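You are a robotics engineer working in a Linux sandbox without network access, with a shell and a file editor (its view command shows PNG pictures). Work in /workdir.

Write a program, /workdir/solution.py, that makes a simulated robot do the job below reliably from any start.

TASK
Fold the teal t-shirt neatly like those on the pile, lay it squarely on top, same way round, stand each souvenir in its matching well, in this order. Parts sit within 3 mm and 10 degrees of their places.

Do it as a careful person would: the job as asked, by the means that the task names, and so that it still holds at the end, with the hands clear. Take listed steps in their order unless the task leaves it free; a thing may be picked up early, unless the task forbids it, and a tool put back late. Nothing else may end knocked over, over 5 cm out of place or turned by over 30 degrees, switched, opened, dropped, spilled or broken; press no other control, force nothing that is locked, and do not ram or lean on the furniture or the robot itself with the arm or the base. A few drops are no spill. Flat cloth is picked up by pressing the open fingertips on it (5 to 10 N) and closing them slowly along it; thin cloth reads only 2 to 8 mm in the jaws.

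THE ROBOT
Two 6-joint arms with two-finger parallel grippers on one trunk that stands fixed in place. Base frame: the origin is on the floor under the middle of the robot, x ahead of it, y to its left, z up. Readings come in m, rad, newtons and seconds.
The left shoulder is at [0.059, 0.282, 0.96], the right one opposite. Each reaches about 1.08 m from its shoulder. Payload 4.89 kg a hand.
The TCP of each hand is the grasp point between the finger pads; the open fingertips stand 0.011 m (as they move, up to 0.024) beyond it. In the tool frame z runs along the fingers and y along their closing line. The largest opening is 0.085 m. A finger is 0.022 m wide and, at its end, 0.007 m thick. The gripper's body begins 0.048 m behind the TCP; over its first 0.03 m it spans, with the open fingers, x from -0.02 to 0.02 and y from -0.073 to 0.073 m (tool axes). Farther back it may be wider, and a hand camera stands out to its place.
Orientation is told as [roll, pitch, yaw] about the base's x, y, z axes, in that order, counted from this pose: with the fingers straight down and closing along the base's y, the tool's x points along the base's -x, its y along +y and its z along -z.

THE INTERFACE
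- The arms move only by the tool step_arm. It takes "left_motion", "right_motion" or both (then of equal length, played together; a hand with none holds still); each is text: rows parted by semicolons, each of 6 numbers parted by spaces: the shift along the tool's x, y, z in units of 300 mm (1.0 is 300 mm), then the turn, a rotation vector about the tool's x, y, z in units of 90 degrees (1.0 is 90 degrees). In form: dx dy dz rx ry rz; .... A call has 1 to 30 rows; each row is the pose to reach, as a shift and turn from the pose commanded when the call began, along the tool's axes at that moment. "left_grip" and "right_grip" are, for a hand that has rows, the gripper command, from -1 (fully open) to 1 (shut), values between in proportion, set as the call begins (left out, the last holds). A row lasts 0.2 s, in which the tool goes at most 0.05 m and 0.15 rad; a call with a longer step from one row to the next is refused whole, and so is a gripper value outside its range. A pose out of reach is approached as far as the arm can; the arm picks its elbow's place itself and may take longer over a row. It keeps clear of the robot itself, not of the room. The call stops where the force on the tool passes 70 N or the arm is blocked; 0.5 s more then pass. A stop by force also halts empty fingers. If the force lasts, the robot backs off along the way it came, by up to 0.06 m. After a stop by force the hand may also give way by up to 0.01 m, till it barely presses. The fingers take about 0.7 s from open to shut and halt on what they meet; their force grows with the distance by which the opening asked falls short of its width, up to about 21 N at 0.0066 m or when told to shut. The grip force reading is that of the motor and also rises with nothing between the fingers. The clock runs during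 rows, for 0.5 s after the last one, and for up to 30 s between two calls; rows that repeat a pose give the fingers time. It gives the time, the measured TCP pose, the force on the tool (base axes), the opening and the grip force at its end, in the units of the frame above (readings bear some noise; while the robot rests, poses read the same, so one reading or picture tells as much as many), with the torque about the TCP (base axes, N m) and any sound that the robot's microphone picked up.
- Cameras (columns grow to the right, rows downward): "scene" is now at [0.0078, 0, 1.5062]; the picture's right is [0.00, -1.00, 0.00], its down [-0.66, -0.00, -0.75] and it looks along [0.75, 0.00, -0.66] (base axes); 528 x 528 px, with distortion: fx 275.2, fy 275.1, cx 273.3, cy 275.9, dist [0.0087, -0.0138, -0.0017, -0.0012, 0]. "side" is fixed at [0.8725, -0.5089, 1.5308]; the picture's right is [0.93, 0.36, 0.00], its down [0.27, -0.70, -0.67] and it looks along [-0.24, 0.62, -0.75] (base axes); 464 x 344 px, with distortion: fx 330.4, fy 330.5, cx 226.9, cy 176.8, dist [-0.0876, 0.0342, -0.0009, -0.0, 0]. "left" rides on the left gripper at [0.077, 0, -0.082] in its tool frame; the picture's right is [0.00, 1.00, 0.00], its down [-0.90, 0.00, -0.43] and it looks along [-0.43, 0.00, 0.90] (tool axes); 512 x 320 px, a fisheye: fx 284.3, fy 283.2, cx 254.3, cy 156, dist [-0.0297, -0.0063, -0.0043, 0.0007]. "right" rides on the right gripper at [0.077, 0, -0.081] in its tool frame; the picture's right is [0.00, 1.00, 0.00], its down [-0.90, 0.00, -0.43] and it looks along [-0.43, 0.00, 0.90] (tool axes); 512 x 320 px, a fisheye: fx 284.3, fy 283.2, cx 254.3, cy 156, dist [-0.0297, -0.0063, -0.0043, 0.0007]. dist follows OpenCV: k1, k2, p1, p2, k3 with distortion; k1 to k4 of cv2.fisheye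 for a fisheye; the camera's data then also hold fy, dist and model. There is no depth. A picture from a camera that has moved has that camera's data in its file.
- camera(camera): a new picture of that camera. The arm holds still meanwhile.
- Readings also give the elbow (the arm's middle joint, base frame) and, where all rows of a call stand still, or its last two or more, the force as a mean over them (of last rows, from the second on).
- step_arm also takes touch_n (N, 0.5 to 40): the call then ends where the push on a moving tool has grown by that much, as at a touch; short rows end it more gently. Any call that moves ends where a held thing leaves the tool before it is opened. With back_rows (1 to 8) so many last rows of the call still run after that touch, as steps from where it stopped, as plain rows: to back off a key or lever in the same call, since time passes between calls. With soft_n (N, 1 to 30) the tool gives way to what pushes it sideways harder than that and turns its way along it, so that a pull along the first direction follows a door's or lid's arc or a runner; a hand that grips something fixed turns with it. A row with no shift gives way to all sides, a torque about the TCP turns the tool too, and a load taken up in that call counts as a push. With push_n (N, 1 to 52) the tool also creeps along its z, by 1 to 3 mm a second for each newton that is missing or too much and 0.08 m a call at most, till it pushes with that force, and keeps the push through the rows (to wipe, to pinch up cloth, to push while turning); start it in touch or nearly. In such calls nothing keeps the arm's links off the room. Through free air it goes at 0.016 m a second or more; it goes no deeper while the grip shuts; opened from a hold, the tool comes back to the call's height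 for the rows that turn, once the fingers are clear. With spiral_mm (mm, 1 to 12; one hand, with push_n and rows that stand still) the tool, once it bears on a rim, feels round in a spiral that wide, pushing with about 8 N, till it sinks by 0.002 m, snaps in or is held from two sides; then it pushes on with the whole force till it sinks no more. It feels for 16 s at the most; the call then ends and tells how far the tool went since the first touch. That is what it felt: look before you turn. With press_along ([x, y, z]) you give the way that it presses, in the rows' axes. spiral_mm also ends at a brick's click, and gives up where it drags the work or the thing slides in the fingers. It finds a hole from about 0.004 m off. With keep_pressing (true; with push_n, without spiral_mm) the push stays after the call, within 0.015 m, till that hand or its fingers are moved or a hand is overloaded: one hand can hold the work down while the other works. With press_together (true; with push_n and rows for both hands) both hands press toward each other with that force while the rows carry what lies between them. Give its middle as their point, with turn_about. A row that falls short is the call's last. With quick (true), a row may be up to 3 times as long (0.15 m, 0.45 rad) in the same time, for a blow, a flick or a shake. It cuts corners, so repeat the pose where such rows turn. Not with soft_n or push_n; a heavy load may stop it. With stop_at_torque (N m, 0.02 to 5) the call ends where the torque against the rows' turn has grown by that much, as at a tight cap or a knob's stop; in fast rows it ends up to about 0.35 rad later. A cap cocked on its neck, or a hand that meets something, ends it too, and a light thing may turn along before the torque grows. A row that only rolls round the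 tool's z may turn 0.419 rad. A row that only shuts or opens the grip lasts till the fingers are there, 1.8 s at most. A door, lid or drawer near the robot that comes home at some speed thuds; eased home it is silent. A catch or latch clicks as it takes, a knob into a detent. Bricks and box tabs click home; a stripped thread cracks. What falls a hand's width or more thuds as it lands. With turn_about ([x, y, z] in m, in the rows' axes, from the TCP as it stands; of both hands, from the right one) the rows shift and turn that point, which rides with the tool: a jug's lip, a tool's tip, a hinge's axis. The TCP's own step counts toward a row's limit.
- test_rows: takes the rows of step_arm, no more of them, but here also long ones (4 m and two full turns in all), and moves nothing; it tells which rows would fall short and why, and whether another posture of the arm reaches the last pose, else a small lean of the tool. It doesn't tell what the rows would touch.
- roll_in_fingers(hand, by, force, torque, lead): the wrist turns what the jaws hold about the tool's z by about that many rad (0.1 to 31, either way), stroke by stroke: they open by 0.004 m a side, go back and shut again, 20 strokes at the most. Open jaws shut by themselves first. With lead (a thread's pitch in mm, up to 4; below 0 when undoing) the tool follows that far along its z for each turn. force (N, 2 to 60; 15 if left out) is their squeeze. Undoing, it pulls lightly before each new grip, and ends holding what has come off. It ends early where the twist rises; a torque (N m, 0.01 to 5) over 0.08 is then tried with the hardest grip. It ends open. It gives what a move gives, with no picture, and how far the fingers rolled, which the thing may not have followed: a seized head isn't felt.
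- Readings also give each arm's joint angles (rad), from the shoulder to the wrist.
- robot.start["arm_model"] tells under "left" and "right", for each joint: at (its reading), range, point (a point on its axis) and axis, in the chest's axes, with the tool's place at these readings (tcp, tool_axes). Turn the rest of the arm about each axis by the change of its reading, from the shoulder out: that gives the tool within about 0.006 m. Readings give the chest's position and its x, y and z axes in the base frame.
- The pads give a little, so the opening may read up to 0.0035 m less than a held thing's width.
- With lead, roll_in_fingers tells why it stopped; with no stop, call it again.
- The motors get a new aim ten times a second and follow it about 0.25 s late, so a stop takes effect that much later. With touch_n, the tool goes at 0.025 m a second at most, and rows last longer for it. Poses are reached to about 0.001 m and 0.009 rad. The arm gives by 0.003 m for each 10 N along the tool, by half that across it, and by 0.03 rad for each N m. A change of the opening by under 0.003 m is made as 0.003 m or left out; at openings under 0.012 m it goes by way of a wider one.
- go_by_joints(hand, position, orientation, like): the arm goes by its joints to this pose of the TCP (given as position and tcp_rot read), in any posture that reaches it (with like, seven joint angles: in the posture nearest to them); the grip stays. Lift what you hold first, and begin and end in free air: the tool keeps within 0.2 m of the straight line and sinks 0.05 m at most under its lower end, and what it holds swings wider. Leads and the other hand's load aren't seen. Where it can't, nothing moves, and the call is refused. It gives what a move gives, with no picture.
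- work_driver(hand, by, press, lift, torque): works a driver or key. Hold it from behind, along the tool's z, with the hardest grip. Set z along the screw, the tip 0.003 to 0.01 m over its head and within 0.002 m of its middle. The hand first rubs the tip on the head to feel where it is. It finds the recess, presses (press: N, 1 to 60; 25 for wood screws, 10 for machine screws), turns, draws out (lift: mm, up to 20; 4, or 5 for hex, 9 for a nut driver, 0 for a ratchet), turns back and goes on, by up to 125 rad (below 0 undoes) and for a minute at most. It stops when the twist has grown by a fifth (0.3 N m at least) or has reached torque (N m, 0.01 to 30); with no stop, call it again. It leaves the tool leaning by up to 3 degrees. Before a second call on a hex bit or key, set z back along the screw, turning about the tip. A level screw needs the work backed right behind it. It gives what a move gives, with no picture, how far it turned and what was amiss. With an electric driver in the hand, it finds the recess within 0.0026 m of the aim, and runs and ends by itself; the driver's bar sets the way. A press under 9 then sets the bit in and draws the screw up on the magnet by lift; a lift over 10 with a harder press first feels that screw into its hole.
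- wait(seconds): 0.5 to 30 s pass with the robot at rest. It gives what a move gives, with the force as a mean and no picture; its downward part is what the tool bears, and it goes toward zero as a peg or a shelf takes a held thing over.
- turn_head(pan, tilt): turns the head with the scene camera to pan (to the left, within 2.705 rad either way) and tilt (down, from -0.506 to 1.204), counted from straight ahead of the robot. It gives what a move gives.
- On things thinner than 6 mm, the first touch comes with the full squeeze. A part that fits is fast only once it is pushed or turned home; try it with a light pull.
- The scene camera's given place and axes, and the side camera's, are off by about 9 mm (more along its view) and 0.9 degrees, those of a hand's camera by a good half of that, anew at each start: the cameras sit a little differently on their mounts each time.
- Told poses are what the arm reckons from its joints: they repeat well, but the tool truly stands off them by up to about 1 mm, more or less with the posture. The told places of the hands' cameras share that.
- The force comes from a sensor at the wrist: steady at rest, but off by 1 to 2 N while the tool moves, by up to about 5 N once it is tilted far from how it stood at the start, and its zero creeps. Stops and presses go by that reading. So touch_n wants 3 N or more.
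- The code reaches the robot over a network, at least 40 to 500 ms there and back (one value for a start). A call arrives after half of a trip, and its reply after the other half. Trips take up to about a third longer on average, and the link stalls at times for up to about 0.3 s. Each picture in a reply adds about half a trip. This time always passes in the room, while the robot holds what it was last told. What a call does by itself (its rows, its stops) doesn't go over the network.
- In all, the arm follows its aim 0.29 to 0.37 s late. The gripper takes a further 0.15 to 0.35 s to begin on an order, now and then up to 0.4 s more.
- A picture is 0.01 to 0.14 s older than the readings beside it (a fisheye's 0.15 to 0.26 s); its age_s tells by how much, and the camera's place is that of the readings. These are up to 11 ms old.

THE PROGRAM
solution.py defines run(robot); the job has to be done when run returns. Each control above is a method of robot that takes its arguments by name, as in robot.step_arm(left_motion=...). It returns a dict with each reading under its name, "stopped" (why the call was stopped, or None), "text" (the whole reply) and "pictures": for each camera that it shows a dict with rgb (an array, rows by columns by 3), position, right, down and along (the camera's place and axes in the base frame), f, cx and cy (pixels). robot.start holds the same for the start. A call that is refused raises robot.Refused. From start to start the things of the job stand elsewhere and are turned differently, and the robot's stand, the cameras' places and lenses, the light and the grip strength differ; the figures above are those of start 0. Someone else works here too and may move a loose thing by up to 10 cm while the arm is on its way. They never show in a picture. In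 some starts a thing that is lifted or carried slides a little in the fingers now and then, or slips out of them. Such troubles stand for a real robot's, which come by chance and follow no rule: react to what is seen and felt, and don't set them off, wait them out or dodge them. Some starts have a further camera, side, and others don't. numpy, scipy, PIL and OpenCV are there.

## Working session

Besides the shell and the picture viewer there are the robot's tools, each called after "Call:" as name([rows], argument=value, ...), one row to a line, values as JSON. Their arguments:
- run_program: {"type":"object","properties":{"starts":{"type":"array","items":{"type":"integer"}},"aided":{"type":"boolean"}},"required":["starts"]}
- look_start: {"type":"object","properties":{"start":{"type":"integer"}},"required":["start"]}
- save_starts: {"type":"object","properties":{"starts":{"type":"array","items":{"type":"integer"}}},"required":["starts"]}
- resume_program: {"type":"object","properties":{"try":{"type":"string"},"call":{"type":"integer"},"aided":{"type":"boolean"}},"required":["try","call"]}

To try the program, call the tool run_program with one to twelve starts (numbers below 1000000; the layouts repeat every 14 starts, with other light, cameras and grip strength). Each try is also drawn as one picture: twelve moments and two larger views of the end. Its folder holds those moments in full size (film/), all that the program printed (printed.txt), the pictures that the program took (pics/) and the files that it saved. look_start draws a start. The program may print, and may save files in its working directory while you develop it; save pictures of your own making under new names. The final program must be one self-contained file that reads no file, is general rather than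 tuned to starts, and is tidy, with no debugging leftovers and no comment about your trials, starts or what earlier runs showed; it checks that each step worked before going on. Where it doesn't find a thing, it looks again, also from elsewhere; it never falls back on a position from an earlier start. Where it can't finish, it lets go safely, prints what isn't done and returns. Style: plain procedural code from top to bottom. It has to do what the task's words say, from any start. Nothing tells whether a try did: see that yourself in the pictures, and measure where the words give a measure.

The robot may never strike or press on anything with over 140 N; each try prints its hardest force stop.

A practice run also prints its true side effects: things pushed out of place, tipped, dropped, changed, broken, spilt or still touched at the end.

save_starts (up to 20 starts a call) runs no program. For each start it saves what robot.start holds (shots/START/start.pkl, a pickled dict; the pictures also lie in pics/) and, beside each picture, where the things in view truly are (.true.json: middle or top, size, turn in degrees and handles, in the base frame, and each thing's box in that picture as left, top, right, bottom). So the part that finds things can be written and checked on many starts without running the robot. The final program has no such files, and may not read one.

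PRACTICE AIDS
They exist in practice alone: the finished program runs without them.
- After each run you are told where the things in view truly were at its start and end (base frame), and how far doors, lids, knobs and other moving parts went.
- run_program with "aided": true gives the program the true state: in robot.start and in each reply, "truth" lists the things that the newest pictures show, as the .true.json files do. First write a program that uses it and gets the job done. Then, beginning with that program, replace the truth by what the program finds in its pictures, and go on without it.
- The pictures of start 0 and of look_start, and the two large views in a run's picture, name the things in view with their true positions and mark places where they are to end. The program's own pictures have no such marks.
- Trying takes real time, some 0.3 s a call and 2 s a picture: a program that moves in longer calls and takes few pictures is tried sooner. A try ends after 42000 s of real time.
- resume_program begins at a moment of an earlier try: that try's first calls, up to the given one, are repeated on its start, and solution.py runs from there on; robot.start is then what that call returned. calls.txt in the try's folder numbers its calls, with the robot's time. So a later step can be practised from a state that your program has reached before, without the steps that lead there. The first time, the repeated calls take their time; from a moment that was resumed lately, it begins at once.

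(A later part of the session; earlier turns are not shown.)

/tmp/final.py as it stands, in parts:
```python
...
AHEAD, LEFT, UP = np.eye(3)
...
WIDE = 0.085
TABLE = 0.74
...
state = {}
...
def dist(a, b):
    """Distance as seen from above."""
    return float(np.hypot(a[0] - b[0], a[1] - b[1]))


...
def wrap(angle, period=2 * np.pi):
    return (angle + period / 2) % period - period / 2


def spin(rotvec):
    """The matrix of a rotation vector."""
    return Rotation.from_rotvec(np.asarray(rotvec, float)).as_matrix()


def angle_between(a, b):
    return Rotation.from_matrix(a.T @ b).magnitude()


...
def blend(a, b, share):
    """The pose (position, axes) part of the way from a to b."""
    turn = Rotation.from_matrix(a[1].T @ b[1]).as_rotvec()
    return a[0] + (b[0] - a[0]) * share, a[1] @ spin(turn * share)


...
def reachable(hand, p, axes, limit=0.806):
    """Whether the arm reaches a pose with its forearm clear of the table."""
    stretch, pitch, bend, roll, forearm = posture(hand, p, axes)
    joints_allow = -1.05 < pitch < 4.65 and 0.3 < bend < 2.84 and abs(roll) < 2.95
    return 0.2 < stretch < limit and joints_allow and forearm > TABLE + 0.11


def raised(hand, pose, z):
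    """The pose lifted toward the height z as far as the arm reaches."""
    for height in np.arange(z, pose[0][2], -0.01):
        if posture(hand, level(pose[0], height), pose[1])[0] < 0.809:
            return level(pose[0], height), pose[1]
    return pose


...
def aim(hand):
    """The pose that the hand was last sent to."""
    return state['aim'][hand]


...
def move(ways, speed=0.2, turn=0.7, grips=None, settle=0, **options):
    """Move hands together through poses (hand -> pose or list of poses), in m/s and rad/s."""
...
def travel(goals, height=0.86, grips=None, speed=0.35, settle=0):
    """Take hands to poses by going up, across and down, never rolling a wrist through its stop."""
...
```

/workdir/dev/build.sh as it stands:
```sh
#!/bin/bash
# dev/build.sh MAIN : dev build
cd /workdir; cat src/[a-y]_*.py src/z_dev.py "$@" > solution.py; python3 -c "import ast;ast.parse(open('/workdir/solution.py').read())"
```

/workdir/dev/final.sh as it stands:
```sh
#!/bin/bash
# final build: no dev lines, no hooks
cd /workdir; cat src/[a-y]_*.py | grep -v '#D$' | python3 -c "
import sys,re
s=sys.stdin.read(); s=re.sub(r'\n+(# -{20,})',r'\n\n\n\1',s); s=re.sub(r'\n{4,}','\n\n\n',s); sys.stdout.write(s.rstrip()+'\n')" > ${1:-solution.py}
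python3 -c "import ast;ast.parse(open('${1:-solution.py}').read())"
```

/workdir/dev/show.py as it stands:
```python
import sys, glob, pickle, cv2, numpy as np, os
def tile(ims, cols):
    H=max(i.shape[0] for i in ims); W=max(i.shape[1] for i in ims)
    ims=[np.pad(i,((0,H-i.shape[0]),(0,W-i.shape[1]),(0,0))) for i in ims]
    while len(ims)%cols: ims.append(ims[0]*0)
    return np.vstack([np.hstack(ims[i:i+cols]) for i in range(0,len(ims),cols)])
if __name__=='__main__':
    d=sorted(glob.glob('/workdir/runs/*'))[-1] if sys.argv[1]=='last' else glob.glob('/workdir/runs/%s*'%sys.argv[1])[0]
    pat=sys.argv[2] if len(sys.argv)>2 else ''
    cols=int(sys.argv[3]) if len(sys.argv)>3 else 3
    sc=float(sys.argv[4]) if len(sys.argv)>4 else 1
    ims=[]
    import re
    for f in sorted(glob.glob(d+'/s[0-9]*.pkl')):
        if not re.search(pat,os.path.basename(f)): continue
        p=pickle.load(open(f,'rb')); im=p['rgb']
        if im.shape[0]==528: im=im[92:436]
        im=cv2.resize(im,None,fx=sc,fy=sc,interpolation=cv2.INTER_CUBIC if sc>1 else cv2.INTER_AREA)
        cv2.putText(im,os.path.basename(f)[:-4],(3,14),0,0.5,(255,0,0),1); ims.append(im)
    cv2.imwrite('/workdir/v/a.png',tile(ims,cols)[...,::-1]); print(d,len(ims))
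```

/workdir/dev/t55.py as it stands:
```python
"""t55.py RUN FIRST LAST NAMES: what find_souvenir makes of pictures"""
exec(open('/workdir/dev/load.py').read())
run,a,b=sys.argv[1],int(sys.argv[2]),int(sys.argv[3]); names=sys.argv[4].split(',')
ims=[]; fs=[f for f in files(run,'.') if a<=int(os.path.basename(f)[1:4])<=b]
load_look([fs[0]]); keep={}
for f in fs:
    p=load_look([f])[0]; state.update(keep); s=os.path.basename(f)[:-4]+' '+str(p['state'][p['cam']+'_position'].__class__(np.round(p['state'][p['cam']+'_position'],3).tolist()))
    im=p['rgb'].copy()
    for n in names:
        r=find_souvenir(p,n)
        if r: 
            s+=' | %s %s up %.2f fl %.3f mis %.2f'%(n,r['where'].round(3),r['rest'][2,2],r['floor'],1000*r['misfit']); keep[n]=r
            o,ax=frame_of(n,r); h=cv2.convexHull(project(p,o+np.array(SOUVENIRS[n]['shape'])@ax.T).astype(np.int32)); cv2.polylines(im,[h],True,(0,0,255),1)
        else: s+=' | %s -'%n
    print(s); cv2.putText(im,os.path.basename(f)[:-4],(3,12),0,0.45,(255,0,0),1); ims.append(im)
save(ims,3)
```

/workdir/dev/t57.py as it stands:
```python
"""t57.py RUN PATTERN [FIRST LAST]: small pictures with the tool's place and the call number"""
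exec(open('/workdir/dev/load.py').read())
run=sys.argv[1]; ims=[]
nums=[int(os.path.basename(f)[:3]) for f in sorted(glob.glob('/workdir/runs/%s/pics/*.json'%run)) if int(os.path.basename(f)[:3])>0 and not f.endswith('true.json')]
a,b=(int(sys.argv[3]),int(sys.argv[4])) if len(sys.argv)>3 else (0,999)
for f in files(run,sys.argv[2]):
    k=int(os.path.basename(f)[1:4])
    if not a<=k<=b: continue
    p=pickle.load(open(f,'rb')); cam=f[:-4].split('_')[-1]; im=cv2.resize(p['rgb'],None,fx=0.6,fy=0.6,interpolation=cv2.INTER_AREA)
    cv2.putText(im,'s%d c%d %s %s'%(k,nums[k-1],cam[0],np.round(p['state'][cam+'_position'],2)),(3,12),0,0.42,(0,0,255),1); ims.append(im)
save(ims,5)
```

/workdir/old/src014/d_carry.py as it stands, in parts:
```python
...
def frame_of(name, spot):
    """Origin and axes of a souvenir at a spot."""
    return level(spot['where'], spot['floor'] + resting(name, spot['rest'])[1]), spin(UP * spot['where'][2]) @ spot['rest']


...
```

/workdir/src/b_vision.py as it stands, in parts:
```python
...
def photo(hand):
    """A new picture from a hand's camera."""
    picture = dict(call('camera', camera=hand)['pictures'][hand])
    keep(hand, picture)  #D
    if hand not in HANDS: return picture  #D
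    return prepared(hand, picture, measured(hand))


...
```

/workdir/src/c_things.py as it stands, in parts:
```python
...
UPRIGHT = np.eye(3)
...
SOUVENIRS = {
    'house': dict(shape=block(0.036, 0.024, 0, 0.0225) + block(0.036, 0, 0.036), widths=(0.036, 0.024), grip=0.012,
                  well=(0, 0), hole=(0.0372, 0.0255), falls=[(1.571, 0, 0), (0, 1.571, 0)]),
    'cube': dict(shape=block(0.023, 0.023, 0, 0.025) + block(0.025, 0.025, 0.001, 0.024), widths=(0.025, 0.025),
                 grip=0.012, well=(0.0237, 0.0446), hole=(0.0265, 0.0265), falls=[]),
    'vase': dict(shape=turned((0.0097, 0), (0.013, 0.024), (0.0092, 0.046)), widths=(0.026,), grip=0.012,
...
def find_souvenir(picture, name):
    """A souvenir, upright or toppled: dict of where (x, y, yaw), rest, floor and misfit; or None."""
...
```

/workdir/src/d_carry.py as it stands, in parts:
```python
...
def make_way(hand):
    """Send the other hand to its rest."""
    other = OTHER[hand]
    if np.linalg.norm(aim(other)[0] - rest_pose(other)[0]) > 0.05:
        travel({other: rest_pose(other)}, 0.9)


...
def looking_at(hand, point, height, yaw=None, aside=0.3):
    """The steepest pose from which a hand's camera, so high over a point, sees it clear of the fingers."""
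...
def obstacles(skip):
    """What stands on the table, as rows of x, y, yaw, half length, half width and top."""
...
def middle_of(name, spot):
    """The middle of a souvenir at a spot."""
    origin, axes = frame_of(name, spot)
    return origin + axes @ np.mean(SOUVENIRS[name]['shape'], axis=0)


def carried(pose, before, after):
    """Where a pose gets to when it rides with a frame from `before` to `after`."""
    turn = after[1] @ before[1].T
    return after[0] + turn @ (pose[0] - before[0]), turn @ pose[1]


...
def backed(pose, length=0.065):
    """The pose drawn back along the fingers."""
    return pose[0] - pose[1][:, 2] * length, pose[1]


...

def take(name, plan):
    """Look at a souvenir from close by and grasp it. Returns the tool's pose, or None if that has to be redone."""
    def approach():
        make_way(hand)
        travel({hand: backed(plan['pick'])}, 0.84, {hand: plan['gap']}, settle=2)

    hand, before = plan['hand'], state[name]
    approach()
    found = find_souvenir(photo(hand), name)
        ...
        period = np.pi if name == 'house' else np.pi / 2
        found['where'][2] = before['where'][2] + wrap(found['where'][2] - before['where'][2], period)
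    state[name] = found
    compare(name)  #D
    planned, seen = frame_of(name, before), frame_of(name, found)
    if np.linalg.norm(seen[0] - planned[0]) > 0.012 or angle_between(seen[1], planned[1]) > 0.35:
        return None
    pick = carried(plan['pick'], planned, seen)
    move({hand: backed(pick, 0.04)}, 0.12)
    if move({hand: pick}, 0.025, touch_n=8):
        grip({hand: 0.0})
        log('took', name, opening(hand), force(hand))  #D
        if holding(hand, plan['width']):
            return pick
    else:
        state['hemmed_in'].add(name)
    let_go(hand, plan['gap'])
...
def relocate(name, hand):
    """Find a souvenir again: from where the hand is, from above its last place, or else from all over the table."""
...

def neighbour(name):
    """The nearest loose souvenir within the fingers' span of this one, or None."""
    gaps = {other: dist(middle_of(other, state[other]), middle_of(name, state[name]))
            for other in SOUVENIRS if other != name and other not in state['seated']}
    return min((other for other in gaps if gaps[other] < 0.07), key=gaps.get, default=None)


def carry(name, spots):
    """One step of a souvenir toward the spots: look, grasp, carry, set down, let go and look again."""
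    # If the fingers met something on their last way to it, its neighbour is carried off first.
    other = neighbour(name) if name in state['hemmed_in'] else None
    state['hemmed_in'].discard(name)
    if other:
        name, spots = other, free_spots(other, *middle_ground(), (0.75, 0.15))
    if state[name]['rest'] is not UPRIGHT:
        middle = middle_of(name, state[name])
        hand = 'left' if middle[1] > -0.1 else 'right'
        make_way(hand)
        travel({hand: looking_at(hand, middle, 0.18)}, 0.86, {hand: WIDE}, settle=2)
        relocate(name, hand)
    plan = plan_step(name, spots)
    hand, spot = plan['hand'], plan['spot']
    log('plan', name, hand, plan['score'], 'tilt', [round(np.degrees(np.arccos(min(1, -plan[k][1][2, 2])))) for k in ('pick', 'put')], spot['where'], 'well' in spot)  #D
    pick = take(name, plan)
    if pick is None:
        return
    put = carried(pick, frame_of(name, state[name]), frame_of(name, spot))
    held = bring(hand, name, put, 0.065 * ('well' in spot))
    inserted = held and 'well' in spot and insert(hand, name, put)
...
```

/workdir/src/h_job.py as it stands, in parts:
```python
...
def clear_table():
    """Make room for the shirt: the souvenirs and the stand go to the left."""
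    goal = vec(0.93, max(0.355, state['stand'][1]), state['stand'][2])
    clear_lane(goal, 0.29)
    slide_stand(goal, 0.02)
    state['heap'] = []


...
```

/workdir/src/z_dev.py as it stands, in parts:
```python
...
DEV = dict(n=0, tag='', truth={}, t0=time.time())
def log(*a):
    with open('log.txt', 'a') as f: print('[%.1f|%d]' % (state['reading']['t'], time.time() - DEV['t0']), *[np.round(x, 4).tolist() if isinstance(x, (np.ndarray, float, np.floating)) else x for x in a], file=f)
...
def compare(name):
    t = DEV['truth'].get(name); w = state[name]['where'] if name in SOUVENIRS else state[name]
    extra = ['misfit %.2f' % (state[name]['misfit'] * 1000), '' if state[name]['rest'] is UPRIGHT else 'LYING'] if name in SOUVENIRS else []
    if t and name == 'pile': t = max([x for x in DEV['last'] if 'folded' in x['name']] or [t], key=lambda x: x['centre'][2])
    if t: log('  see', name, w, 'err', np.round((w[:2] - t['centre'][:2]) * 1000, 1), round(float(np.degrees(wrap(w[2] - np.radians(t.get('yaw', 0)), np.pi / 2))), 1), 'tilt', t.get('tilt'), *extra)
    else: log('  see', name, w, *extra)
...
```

```bash
cd /workdir && python3 dev/t55.py 030_start67 18 23 pawn; sed -n 50,70p runs/030_start67/calls.txt | tr '\n' ';'; cat dev/load.py
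```

```text
s018_clear_left [0.81, 0.29, 0.842] | pawn [0.778 0.32  0.102] up -0.11 fl 0.740 mis 0.66
s019_clear_left [0.787, 0.236, 0.817] | pawn [0.782 0.301 3.25 ] up -0.11 fl 0.740 mis 0.97
s020_clear_left [0.809, 0.322, 0.843] | pawn [0.778 0.32  0.094] up -0.11 fl 0.740 mis 0.34
s021_clear_left [0.786, 0.237, 0.817] | pawn [0.781 0.301 3.252] up -0.11 fl 0.740 mis 0.92
s022_clear_left [0.808, 0.323, 0.842] | pawn [0.778 0.32  0.09 ] up -0.11 fl 0.740 mis 0.39
s023_clear_left [0.786, 0.236, 0.818] | pawn [0.781 0.302 3.183] up -0.11 fl 0.740 mis 1.04
50 77.5 s step_arm;51 80.1 s step_arm;52 80.1 s camera;53 83.0 s step_arm;54 83.1 s camera;55 84.3 s step_arm;56 86.6 s step_arm;57 88.5 s step_arm;58 92.5 s step_arm;59 93.8 s step_arm;60 95.4 s step_arm;61 97.0 s step_arm;62 98.5 s step_arm;63 98.6 s camera;64 101.0 s step_arm;65 101.0 s camera;66 102.2 s step_arm;67 104.5 s step_arm;68 106.3 s step_arm;69 109.4 s step_arm;70 110.7 s step_arm;"""exec the src sections into one namespace for offline tests"""
import glob, pickle, os, sys, json, re, time
sys.path.insert(0, '/workdir/dev')
from show import tile
for f in sorted(glob.glob('/workdir/src/[a-y]_*.py')): exec(compile(open(f).read(), f, 'exec'))
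exec(open('/workdir/dev/pinhole.py').read())
def log(*a): pass
def reset(): state.update(mount={}, table_colour={}, seated=[], due=[], heap=[])
def tool_of(st, h):
    r, p, y = st[h + '_tcp_rot']; return np.array(st[h + '_position']), down(y, -p, r)
def pic(f):
    p = pickle.load(open(f, 'rb')); cam = f[:-4].split('_')[-1]
    q = prepared(cam, dict(p), tool_of(p['state'], cam) if cam in HANDS else None); q['cam'] = cam; q['file'] = f
    q['T'] = {t['name'].split()[-1] if 'folded' not in t['name'] else 'pile': t for t in (p.get('truth') or [])[::-1]}
    return q
def files(run, pat): return [f for f in sorted(glob.glob('/workdir/runs/%s/s[0-9]*.pkl' % run)) if re.search(pat, os.path.basename(f))]
def save(ims, cols): cv2.imwrite('/workdir/v/a.png', tile(ims, cols)[..., ::-1])
np.set_printoptions(precision=4, suppress=True, linewidth=170)
reset()
def fused(ps, box, step=0.002, z=TABLE + 0.003):
    """colour top view from the best picture per place; x up, y left"""
    best = out = None
    for p in ps:
        ch = [top_view(p, p['rgb'][..., c], box, step, z) for c in range(3)]; places = ch[0][1]
        im = np.stack([c[0] for c in ch], -1)
        w = top_view(p, ~own_fingers(p) * 1.0, box, step, z)[0] ** 4 / np.linalg.norm(places - p['position'], axis=-1)
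        if best is None: best, out = w, im
        else: out = np.where((w > best)[..., None], im, out); best = np.maximum(best, w)
    return np.ascontiguousarray(np.clip(out[::-1, ::-1] * 1.15, 0, 255).astype(np.uint8))
def px(p, box, step=0.002): return int((box[3] - p[1]) / step), int((box[1] - p[0]) / step)
def looks(run, pat):
    """pairs of pictures taken by look_at_cloth"""
    fs = files(run, pat + '_(left|right)'); out = []
    for a, b in zip(fs, fs[1:]):
        if a.endswith('left.pkl') and b.endswith('right.pkl') and int(os.path.basename(b)[1:4]) == int(os.path.basename(a)[1:4]) + 1:
            if pickle.load(open(a, 'rb'))['state']['left_position'][2] > 1.0: out.append((a, b))
    return out
def load_look(pair):
    reset(); ps = []
    for f in pair:
        state['mount'] = pickle.load(open(f, 'rb'))['mount']; ps.append(pic(f))
    return ps
def drawn(ps, box, step=0.002, label=''):
    im = fused(ps, box, step); T = ps[-1]['T'].get('t-shirt') or ps[0]['T'].get('t-shirt')
    if T and 'own_corners' in T:
        for i, c in enumerate(T['own_corners'] + [T['neck']]): cv2.putText(im, '0123n'[i], tuple(np.array(px(c, box, step)) + (-4, 4)), 0, 0.4, (255, 0, 255), 1)
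    cv2.putText(im, label or ps[0]['file'].split('start')[-1][:-9], (3, 12), 0, 0.42, (255, 0, 0), 1)
    return im
```

View /workdir/v/a.png

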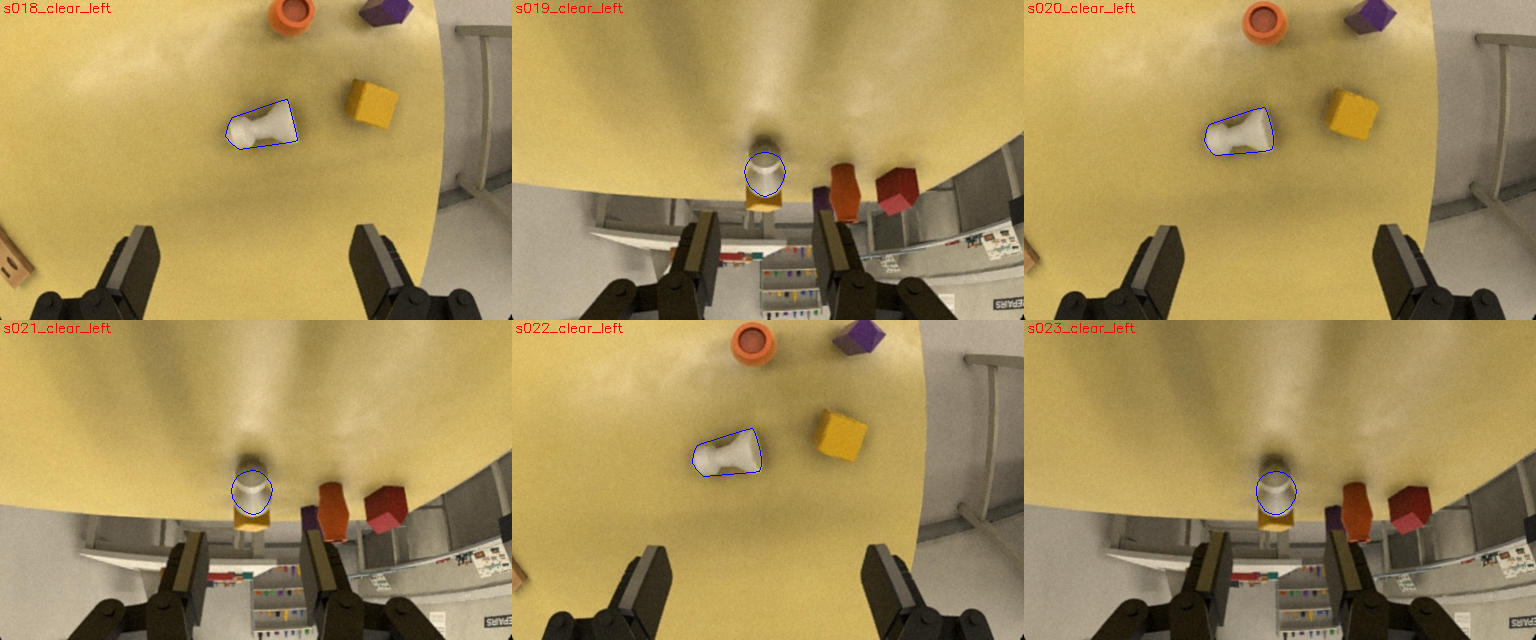

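```bash
cd /workdir && python3 dev/t57.py 030_start71 'clear' && cp v/a.png v/b.png && python3 dev/t57.py 030_start71 'seat' && cp v/a.png v/c.png && python3 dev/t57.py 030_start68 'seat' && cp v/a.png v/d.png && python3 dev/t57.py 030_start77 'seat' && cp v/a.png v/e.png
```

```text
(no output)
```

View /workdir/v/b.png

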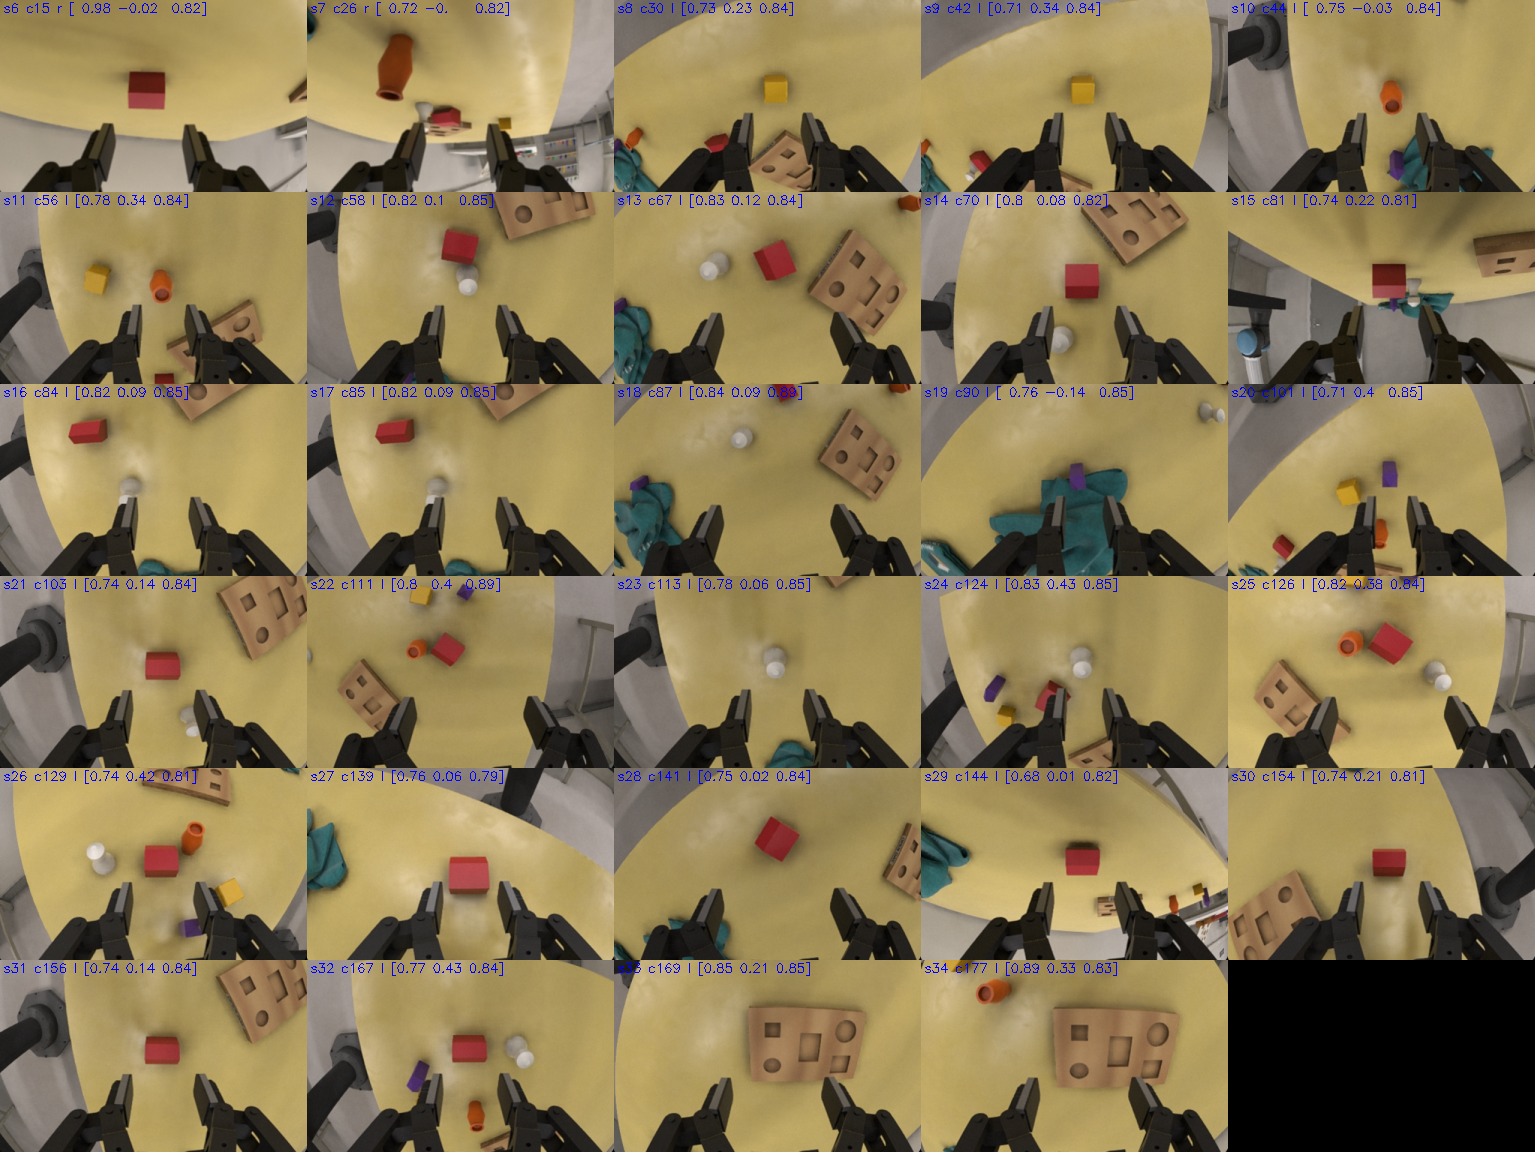

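View /workdir/v/c.png

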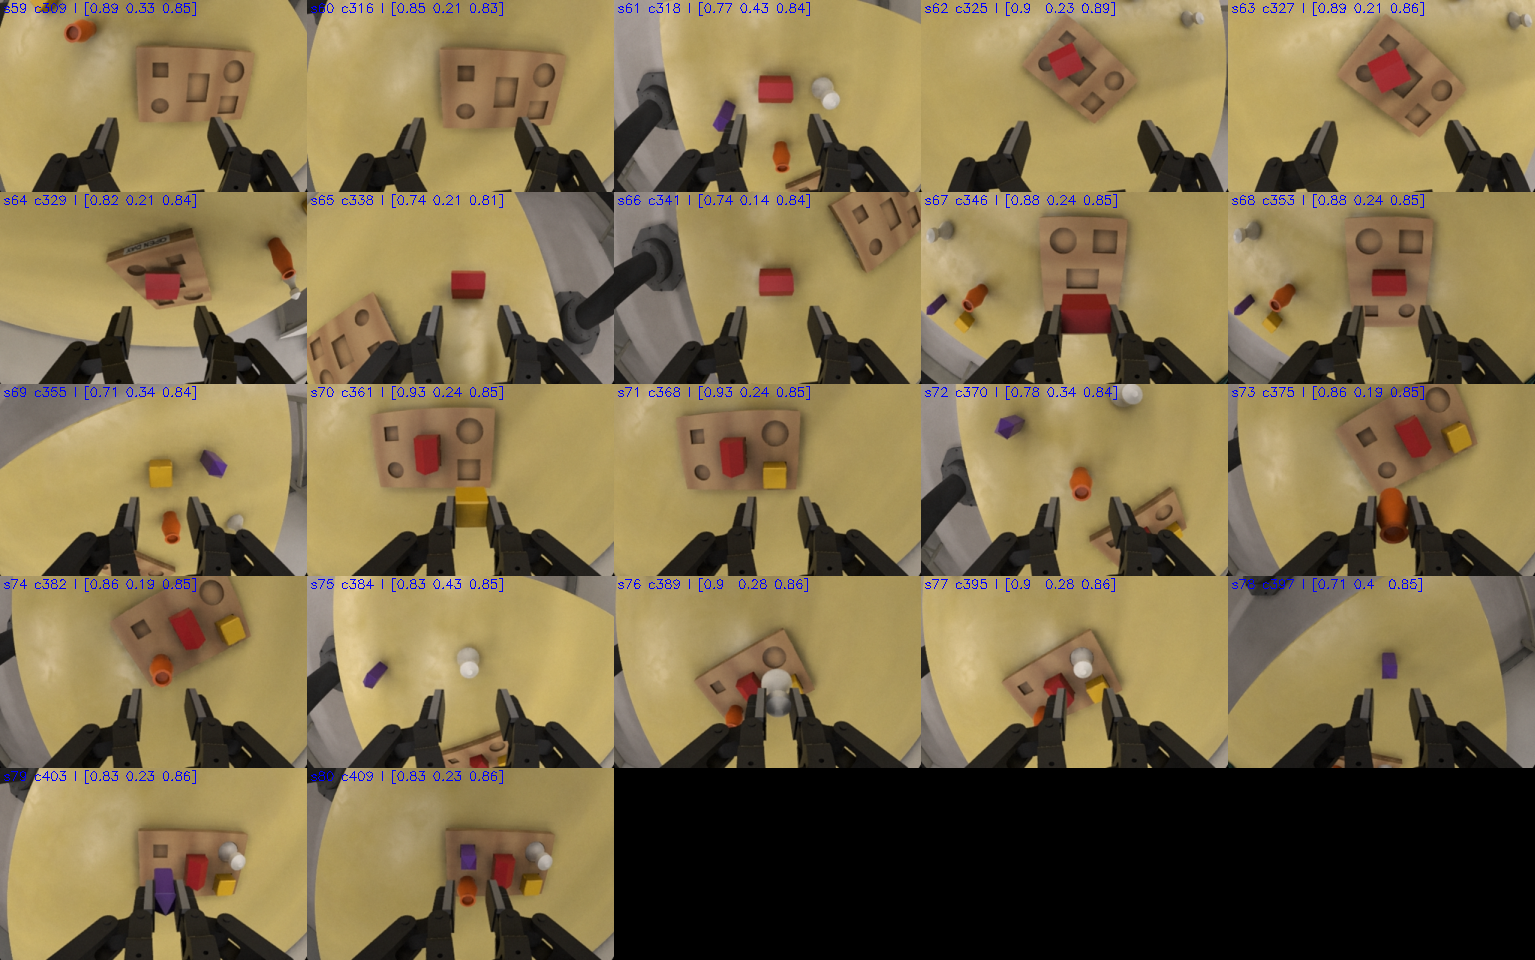

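View /workdir/v/d.png

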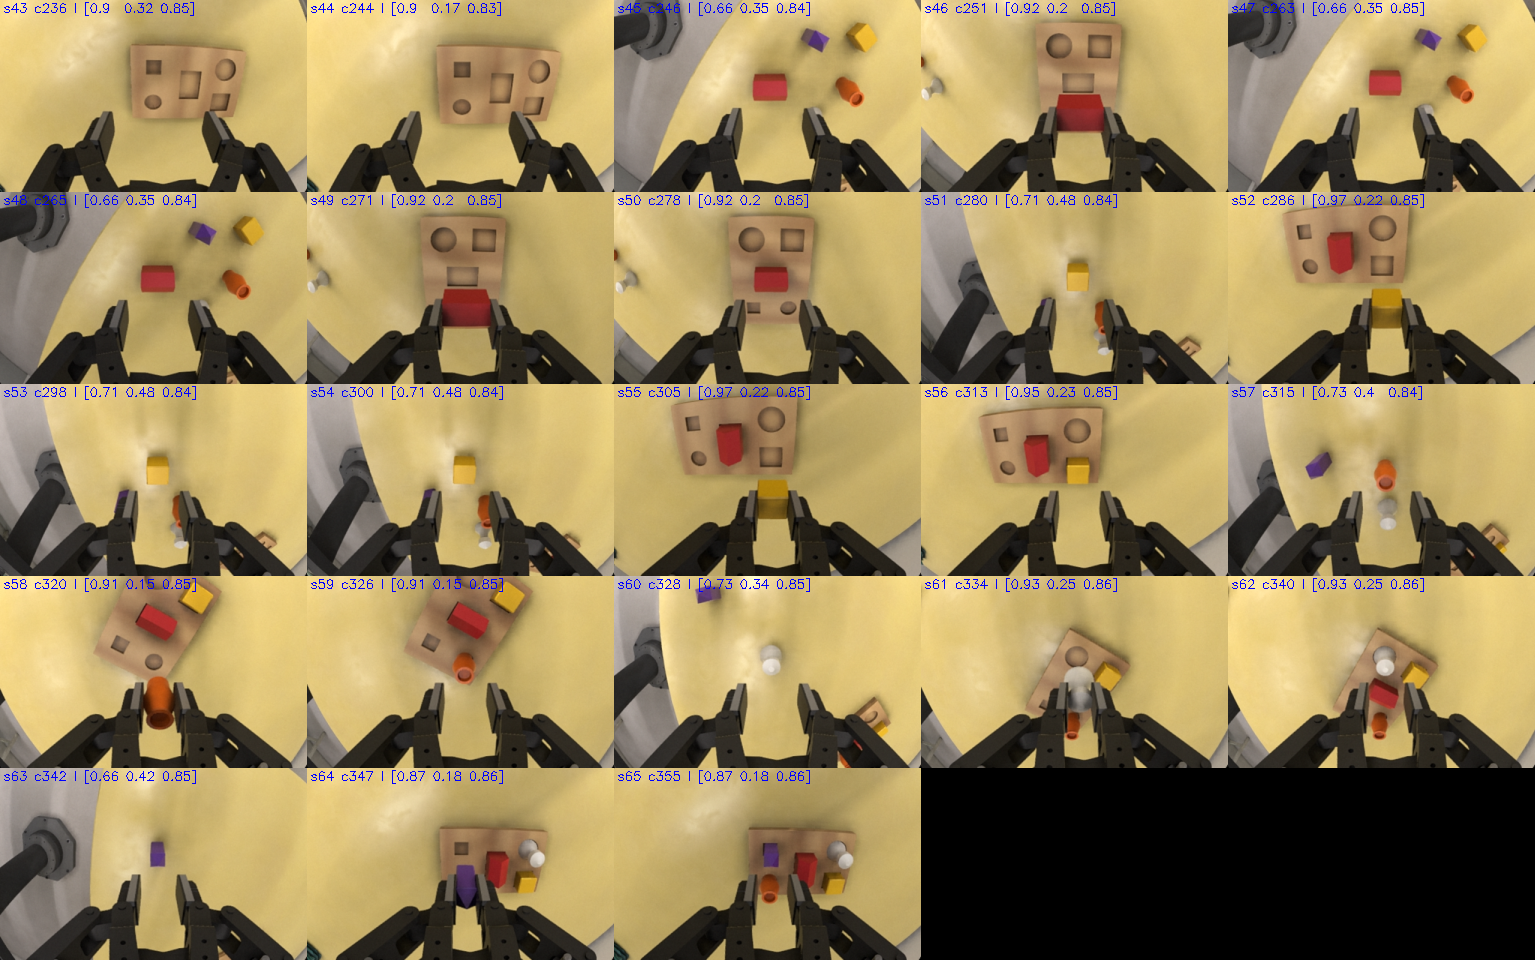

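View /workdir/v/e.png

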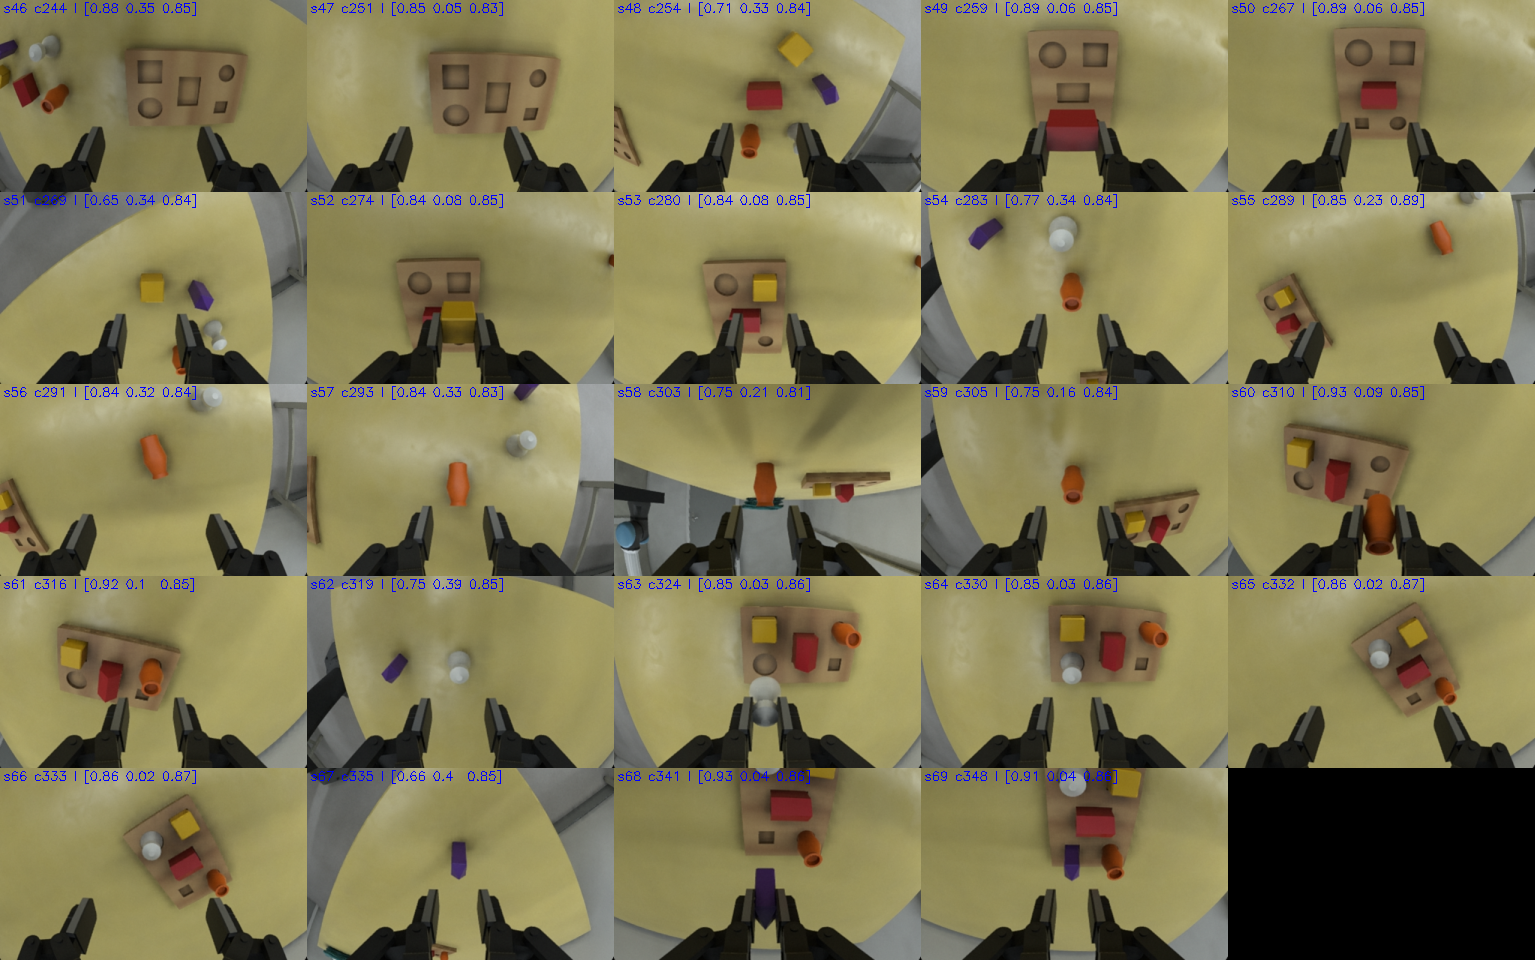

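```bash
cd /workdir && python3 - <<'E'
p='src/d_carry.py'; s=open(p).read()
a=s.index('def take(name, plan):'); b=s.index("    move({hand: backed(pick, 0.04)}, 0.12)")
s=s[:a]+'''def confirmed(name, before, found):
    """The better of two sightings of a souvenir, its yaw counted as in the first; or None if they disagree."""
    if found is None:
        return None
    worse = found['misfit'] > 0.0012 > before['misfit'] or before['rest'] is not UPRIGHT
    if worse and dist(middle_of(name, found), middle_of(name, before)) < 0.012:
        return before
    if len(SOUVENIRS[name]['widths']) == 1 and abs(found['rest'][2, 2]) > 0.9:
        found['where'][2] = before['where'][2]
    elif found['rest'] is UPRIGHT:
        period = np.pi if name == 'house' else np.pi / 2
        found['where'][2] = before['where'][2] + wrap(found['where'][2] - before['where'][2], period)
    first, second = frame_of(name, before), frame_of(name, found)
    agree = np.linalg.norm(second[0] - first[0]) < 0.012 and angle_between(second[1], first[1]) < 0.35
    return found if agree else None


def take(name, plan):
    """Look at a souvenir from close by and grasp it. Returns the tool's pose, or None if that has to be redone."""
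    def approach():
        make_way(hand)
        travel({hand: backed(plan['pick'])}, 0.84, {hand: plan['gap']}, settle=2)

    hand, before = plan['hand'], state[name]
    approach()
    found = confirmed(name, before, find_souvenir(photo(hand), name))
    if found is None:
        # It has been moved, or this view is a poor one: a look from above decides.
        log('doubt', name)  #D
        look_from_above(name)
        found = confirmed(name, before, state[name])
        if found is None or dist(state[name]['where'], before['where']) > 0.006:
            return None
        approach()
    state[name] = found
    compare(name)  #D
    pick = carried(plan['pick'], frame_of(name, before), frame_of(name, found))
'''+s[b:]
s=s.replace('''def neighbour(name):
''','''def look_from_above(name):
    """Measure a souvenir anew from close above its last place."""
    middle = middle_of(name, state[name])
    hand = 'left' if middle[1] > -0.1 else 'right'
    make_way(hand)
    travel({hand: looking_at(hand, middle, 0.18)}, 0.86, {hand: WIDE}, settle=2)
    relocate(name, hand)


def neighbour(name):
''')
s=s.replace('''    if state[name]['rest'] is not UPRIGHT:
        middle = middle_of(name, state[name])
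        hand = 'left' if middle[1] > -0.1 else 'right'
        make_way(hand)
        travel({hand: looking_at(hand, middle, 0.18)}, 0.86, {hand: WIDE}, settle=2)
        relocate(name, hand)
    plan = plan_step''','''    if state[name]['rest'] is not UPRIGHT:
        look_from_above(name)
    plan = plan_step''')
open(p,'w').write(s)
E
diff old/src030/d_carry.py src/d_carry.py; cat dev/main_rigid2.py | head -60
```

```text
191a192,208
> def confirmed(name, before, found):
>     """The better of two sightings of a souvenir, its yaw counted as in the first; or None if they disagree."""
>     if found is None:
>         return None
>     worse = found['misfit'] > 0.0012 > before['misfit'] or before['rest'] is not UPRIGHT
>     if worse and dist(middle_of(name, found), middle_of(name, before)) < 0.012:
>         return before
>     if len(SOUVENIRS[name]['widths']) == 1 and abs(found['rest'][2, 2]) > 0.9:
>         found['where'][2] = before['where'][2]
>     elif found['rest'] is UPRIGHT:
>         period = np.pi if name == 'house' else np.pi / 2
>         found['where'][2] = before['where'][2] + wrap(found['where'][2] - before['where'][2], period)
>     first, second = frame_of(name, before), frame_of(name, found)
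>     agree = np.linalg.norm(second[0] - first[0]) < 0.012 and angle_between(second[1], first[1]) < 0.35
>     return found if agree else None
> 
> 
200c217
<     found = find_souvenir(photo(hand), name)
---
>     found = confirmed(name, before, find_souvenir(photo(hand), name))
202,205c219,223
<         # It has been moved, or a neighbour spoils this view: then a look from elsewhere has to do.
<         relocate(name, hand)
<         found = state[name]
<         if dist(found['where'], before['where']) > 0.006:
---
>         # It has been moved, or this view is a poor one: a look from above decides.
>         log('doubt', name)  #D
>         look_from_above(name)
>         found = confirmed(name, before, state[name])
>         if found is None or dist(state[name]['where'], before['where']) > 0.006:
208,215d225
<     worse = found['misfit'] > 0.0012 > before['misfit'] or before['rest'] is not UPRIGHT
<     if worse and dist(middle_of(name, found), middle_of(name, before)) < 0.012:
<         found = before
<     elif len(SOUVENIRS[name]['widths']) == 1 and abs(found['rest'][2, 2]) > 0.9:
<         found['where'][2] = before['where'][2]
<     elif found['rest'] is UPRIGHT:
<         period = np.pi if name == 'house' else np.pi / 2
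<         found['where'][2] = before['where'][2] + wrap(found['where'][2] - before['where'][2], period)
218,221c228
<     planned, seen = frame_of(name, before), frame_of(name, found)
<     if np.linalg.norm(seen[0] - planned[0]) > 0.012 or angle_between(seen[1], planned[1]) > 0.35:
<         return None
<     pick = carried(plan['pick'], planned, seen)
---
>     pick = carried(plan['pick'], frame_of(name, before), frame_of(name, found))
314a322,330
> def look_from_above(name):
>     """Measure a souvenir anew from close above its last place."""
>     middle = middle_of(name, state[name])
>     hand = 'left' if middle[1] > -0.1 else 'right'
>     make_way(hand)
>     travel({hand: looking_at(hand, middle, 0.18)}, 0.86, {hand: WIDE}, settle=2)
>     relocate(name, hand)
> 
> 
330,334c346
<         middle = middle_of(name, state[name])
<         hand = 'left' if middle[1] > -0.1 else 'right'
<         make_way(hand)
<         travel({hand: looking_at(hand, middle, 0.18)}, 0.86, {hand: WIDE}, settle=2)
<         relocate(name, hand)
---
>         look_from_above(name)
LP = [0.5346, 0.6668, 0.5821, 0.556, 0.683, 0.5193, 0.5957, 0.5092, 0.6646, 0.629, 0.5397, 0.6048]
def run(robot):
    state.update(robot=robot, reading=robot.start, mount={}, table_colour={}, seated=[], heap=[], top=PILE_TOP)
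    state['aim'] = {hand: measured(hand) for hand in HANDS}
    try: job(int(np.argmin(np.abs(np.array(LP) - robot.start['left_position'][0]))))
    except Exception as e:
        log(traceback.format_exc()); print('FAILED', repr(e))
_insert, _set_down, _doubt = insert, set_down, vase_doubt
def job(k):
    global set_down, vase_doubt
    tag('ready'); get_ready()
    rng = np.random.default_rng(k)
    name = 'vase'
    tag('topple')
    spots = free_spots(name, np.arange(state['near'] + 0.08, 0.85, 0.03), np.arange(0.05, 0.36, 0.03), (rng.uniform(0.65, 0.85), rng.uniform(0.1, 0.36)), UPRIGHT, [rng.uniform(-3, 3)])
    plan = plan_carry(name, spots); pick = plan and take(name, plan)
    if pick:
        put = carried(pick, frame_of(name, state[name]), frame_of(name, plan['spot'])); hand = plan['hand']
        bring(hand, name, put)
        for a in rng.permutation([0.85, -0.85]):
            P = (put[0] + UP * 0.012, put[1] @ spin(LEFT * a))
            if reachable(hand, *P): break
        move({hand: P}, 0.15); let_go(hand, 0.06); relocate(name, hand)
    def wrong(picture, patch, spot):
        d = _doubt(picture, patch, spot)
        if abs(spot['rest'][2, 2]) > 0.9 or DEV.get('stood'): return d
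        origin, axes = frame_of('vase', spot); view = unit(picture['position'] - origin - axes[:, 2] * 0.023)
        return 0.0007 - d if abs(axes[:, 2] @ view) < 0.45 else d
    if k % 4 == 0: vase_doubt = wrong
    def shifted(hand, put):
        if DEV['tag'] == 'seat-pawn' and DEV.get('shift', 1) and dist(put[0], well_of('pawn')) < 0.03 and k % 2:
            DEV['shift'] = 0; put[0][:] += put[1] @ heading(k // 2 * np.pi / 3) * [0.0022, 0.0022, 0]
            above = _set_down(hand, put)
            if k % 4 == 3 and above > 0.003:
                move({hand: (aim(hand)[0] - UP * 0.002, aim(hand)[1])}, 0.02)
                move({hand: (aim(hand)[0] - UP * 0.003 - put[1] @ heading(k // 2 * np.pi / 3) * [0.007, 0.007, 0], aim(hand)[1])}, 0.02); return 0.0
            return above
        return _set_down(hand, put)
    set_down = shifted
    _compare = compare
    def compare2(n):
        _compare(n)
        if n == 'vase' and state['vase']['rest'][2, 2] < -0.9: DEV['stood'] = True
    globals()['compare'] = compare2
    for name in SOUVENIRS:
        tag('seat-' + name)
        try: seat(name)
        except Setback as e: print(e); log(e)
    travel({h: rest_pose(h) for h in HANDS}, 0.9)
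    print('seated', state['seated'], state['reading']['t'])
```

```bash
cd /workdir && cat > dev/main_drop.py <<'E'
def do_shirt():
    heap = state['heap']
    clear_table()
    state['heap'] = heap
    log('parked', {n: state[n]['where'][:2].round(2).tolist() for n in SOUVENIRS})
_bring = bring
def bring(hand, name, put, above=0.0):
    rng = DEV['rng']
    if DEV['drops'] < 5 and rng.random() < {'pawn': 0.6, 'cube': 0.15}.get(name, 0.35):
        DEV['drops'] += 1
        boxes, start = obstacles(name), aim(hand)
        way = np.linspace(start[0], put[0], 20)
        passed = [box[5] for box in boxes if min(dist(p, box) for p in way) < 0.06 + np.hypot(box[3], box[4])]
        height = max(passed + [TABLE]) + 0.015 + max(start[0][2] - state[name]['floor'], 0.04)
        end = raised(hand, put, max(height, put[0][2] + above))
        mid = raised(hand, blend(start, end, rng.uniform(0.1, 0.8)), height)
        P = mid[0], mid[1] @ spin(LEFT * rng.uniform(-0.45, 0.45))
        P = P if reachable(hand, *P) and P[1][2, 2] < -0.6 else mid
        travel({hand: P}, height, speed=0.22)
        log('DROP', name, P[0])
        move({hand: blend(P, (end[0], P[1]), 0.5)}, 0.22, grips={hand: 0.05}, settle=2)
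        return False
    return _bring(hand, name, put, above)
_run = run
def run(robot):
    DEV.update(rng=np.random.default_rng(int(robot.start['pictures']['scene']['rgb'].sum()) % 100000), drops=0)
    try:
        _run(robot)
    except Exception as e:
        log(traceback.format_exc()); print('CRASH', DEV['tag'], repr(e))
E
bash dev/build.sh dev/main_drop.py
```

```text
(no output)
```

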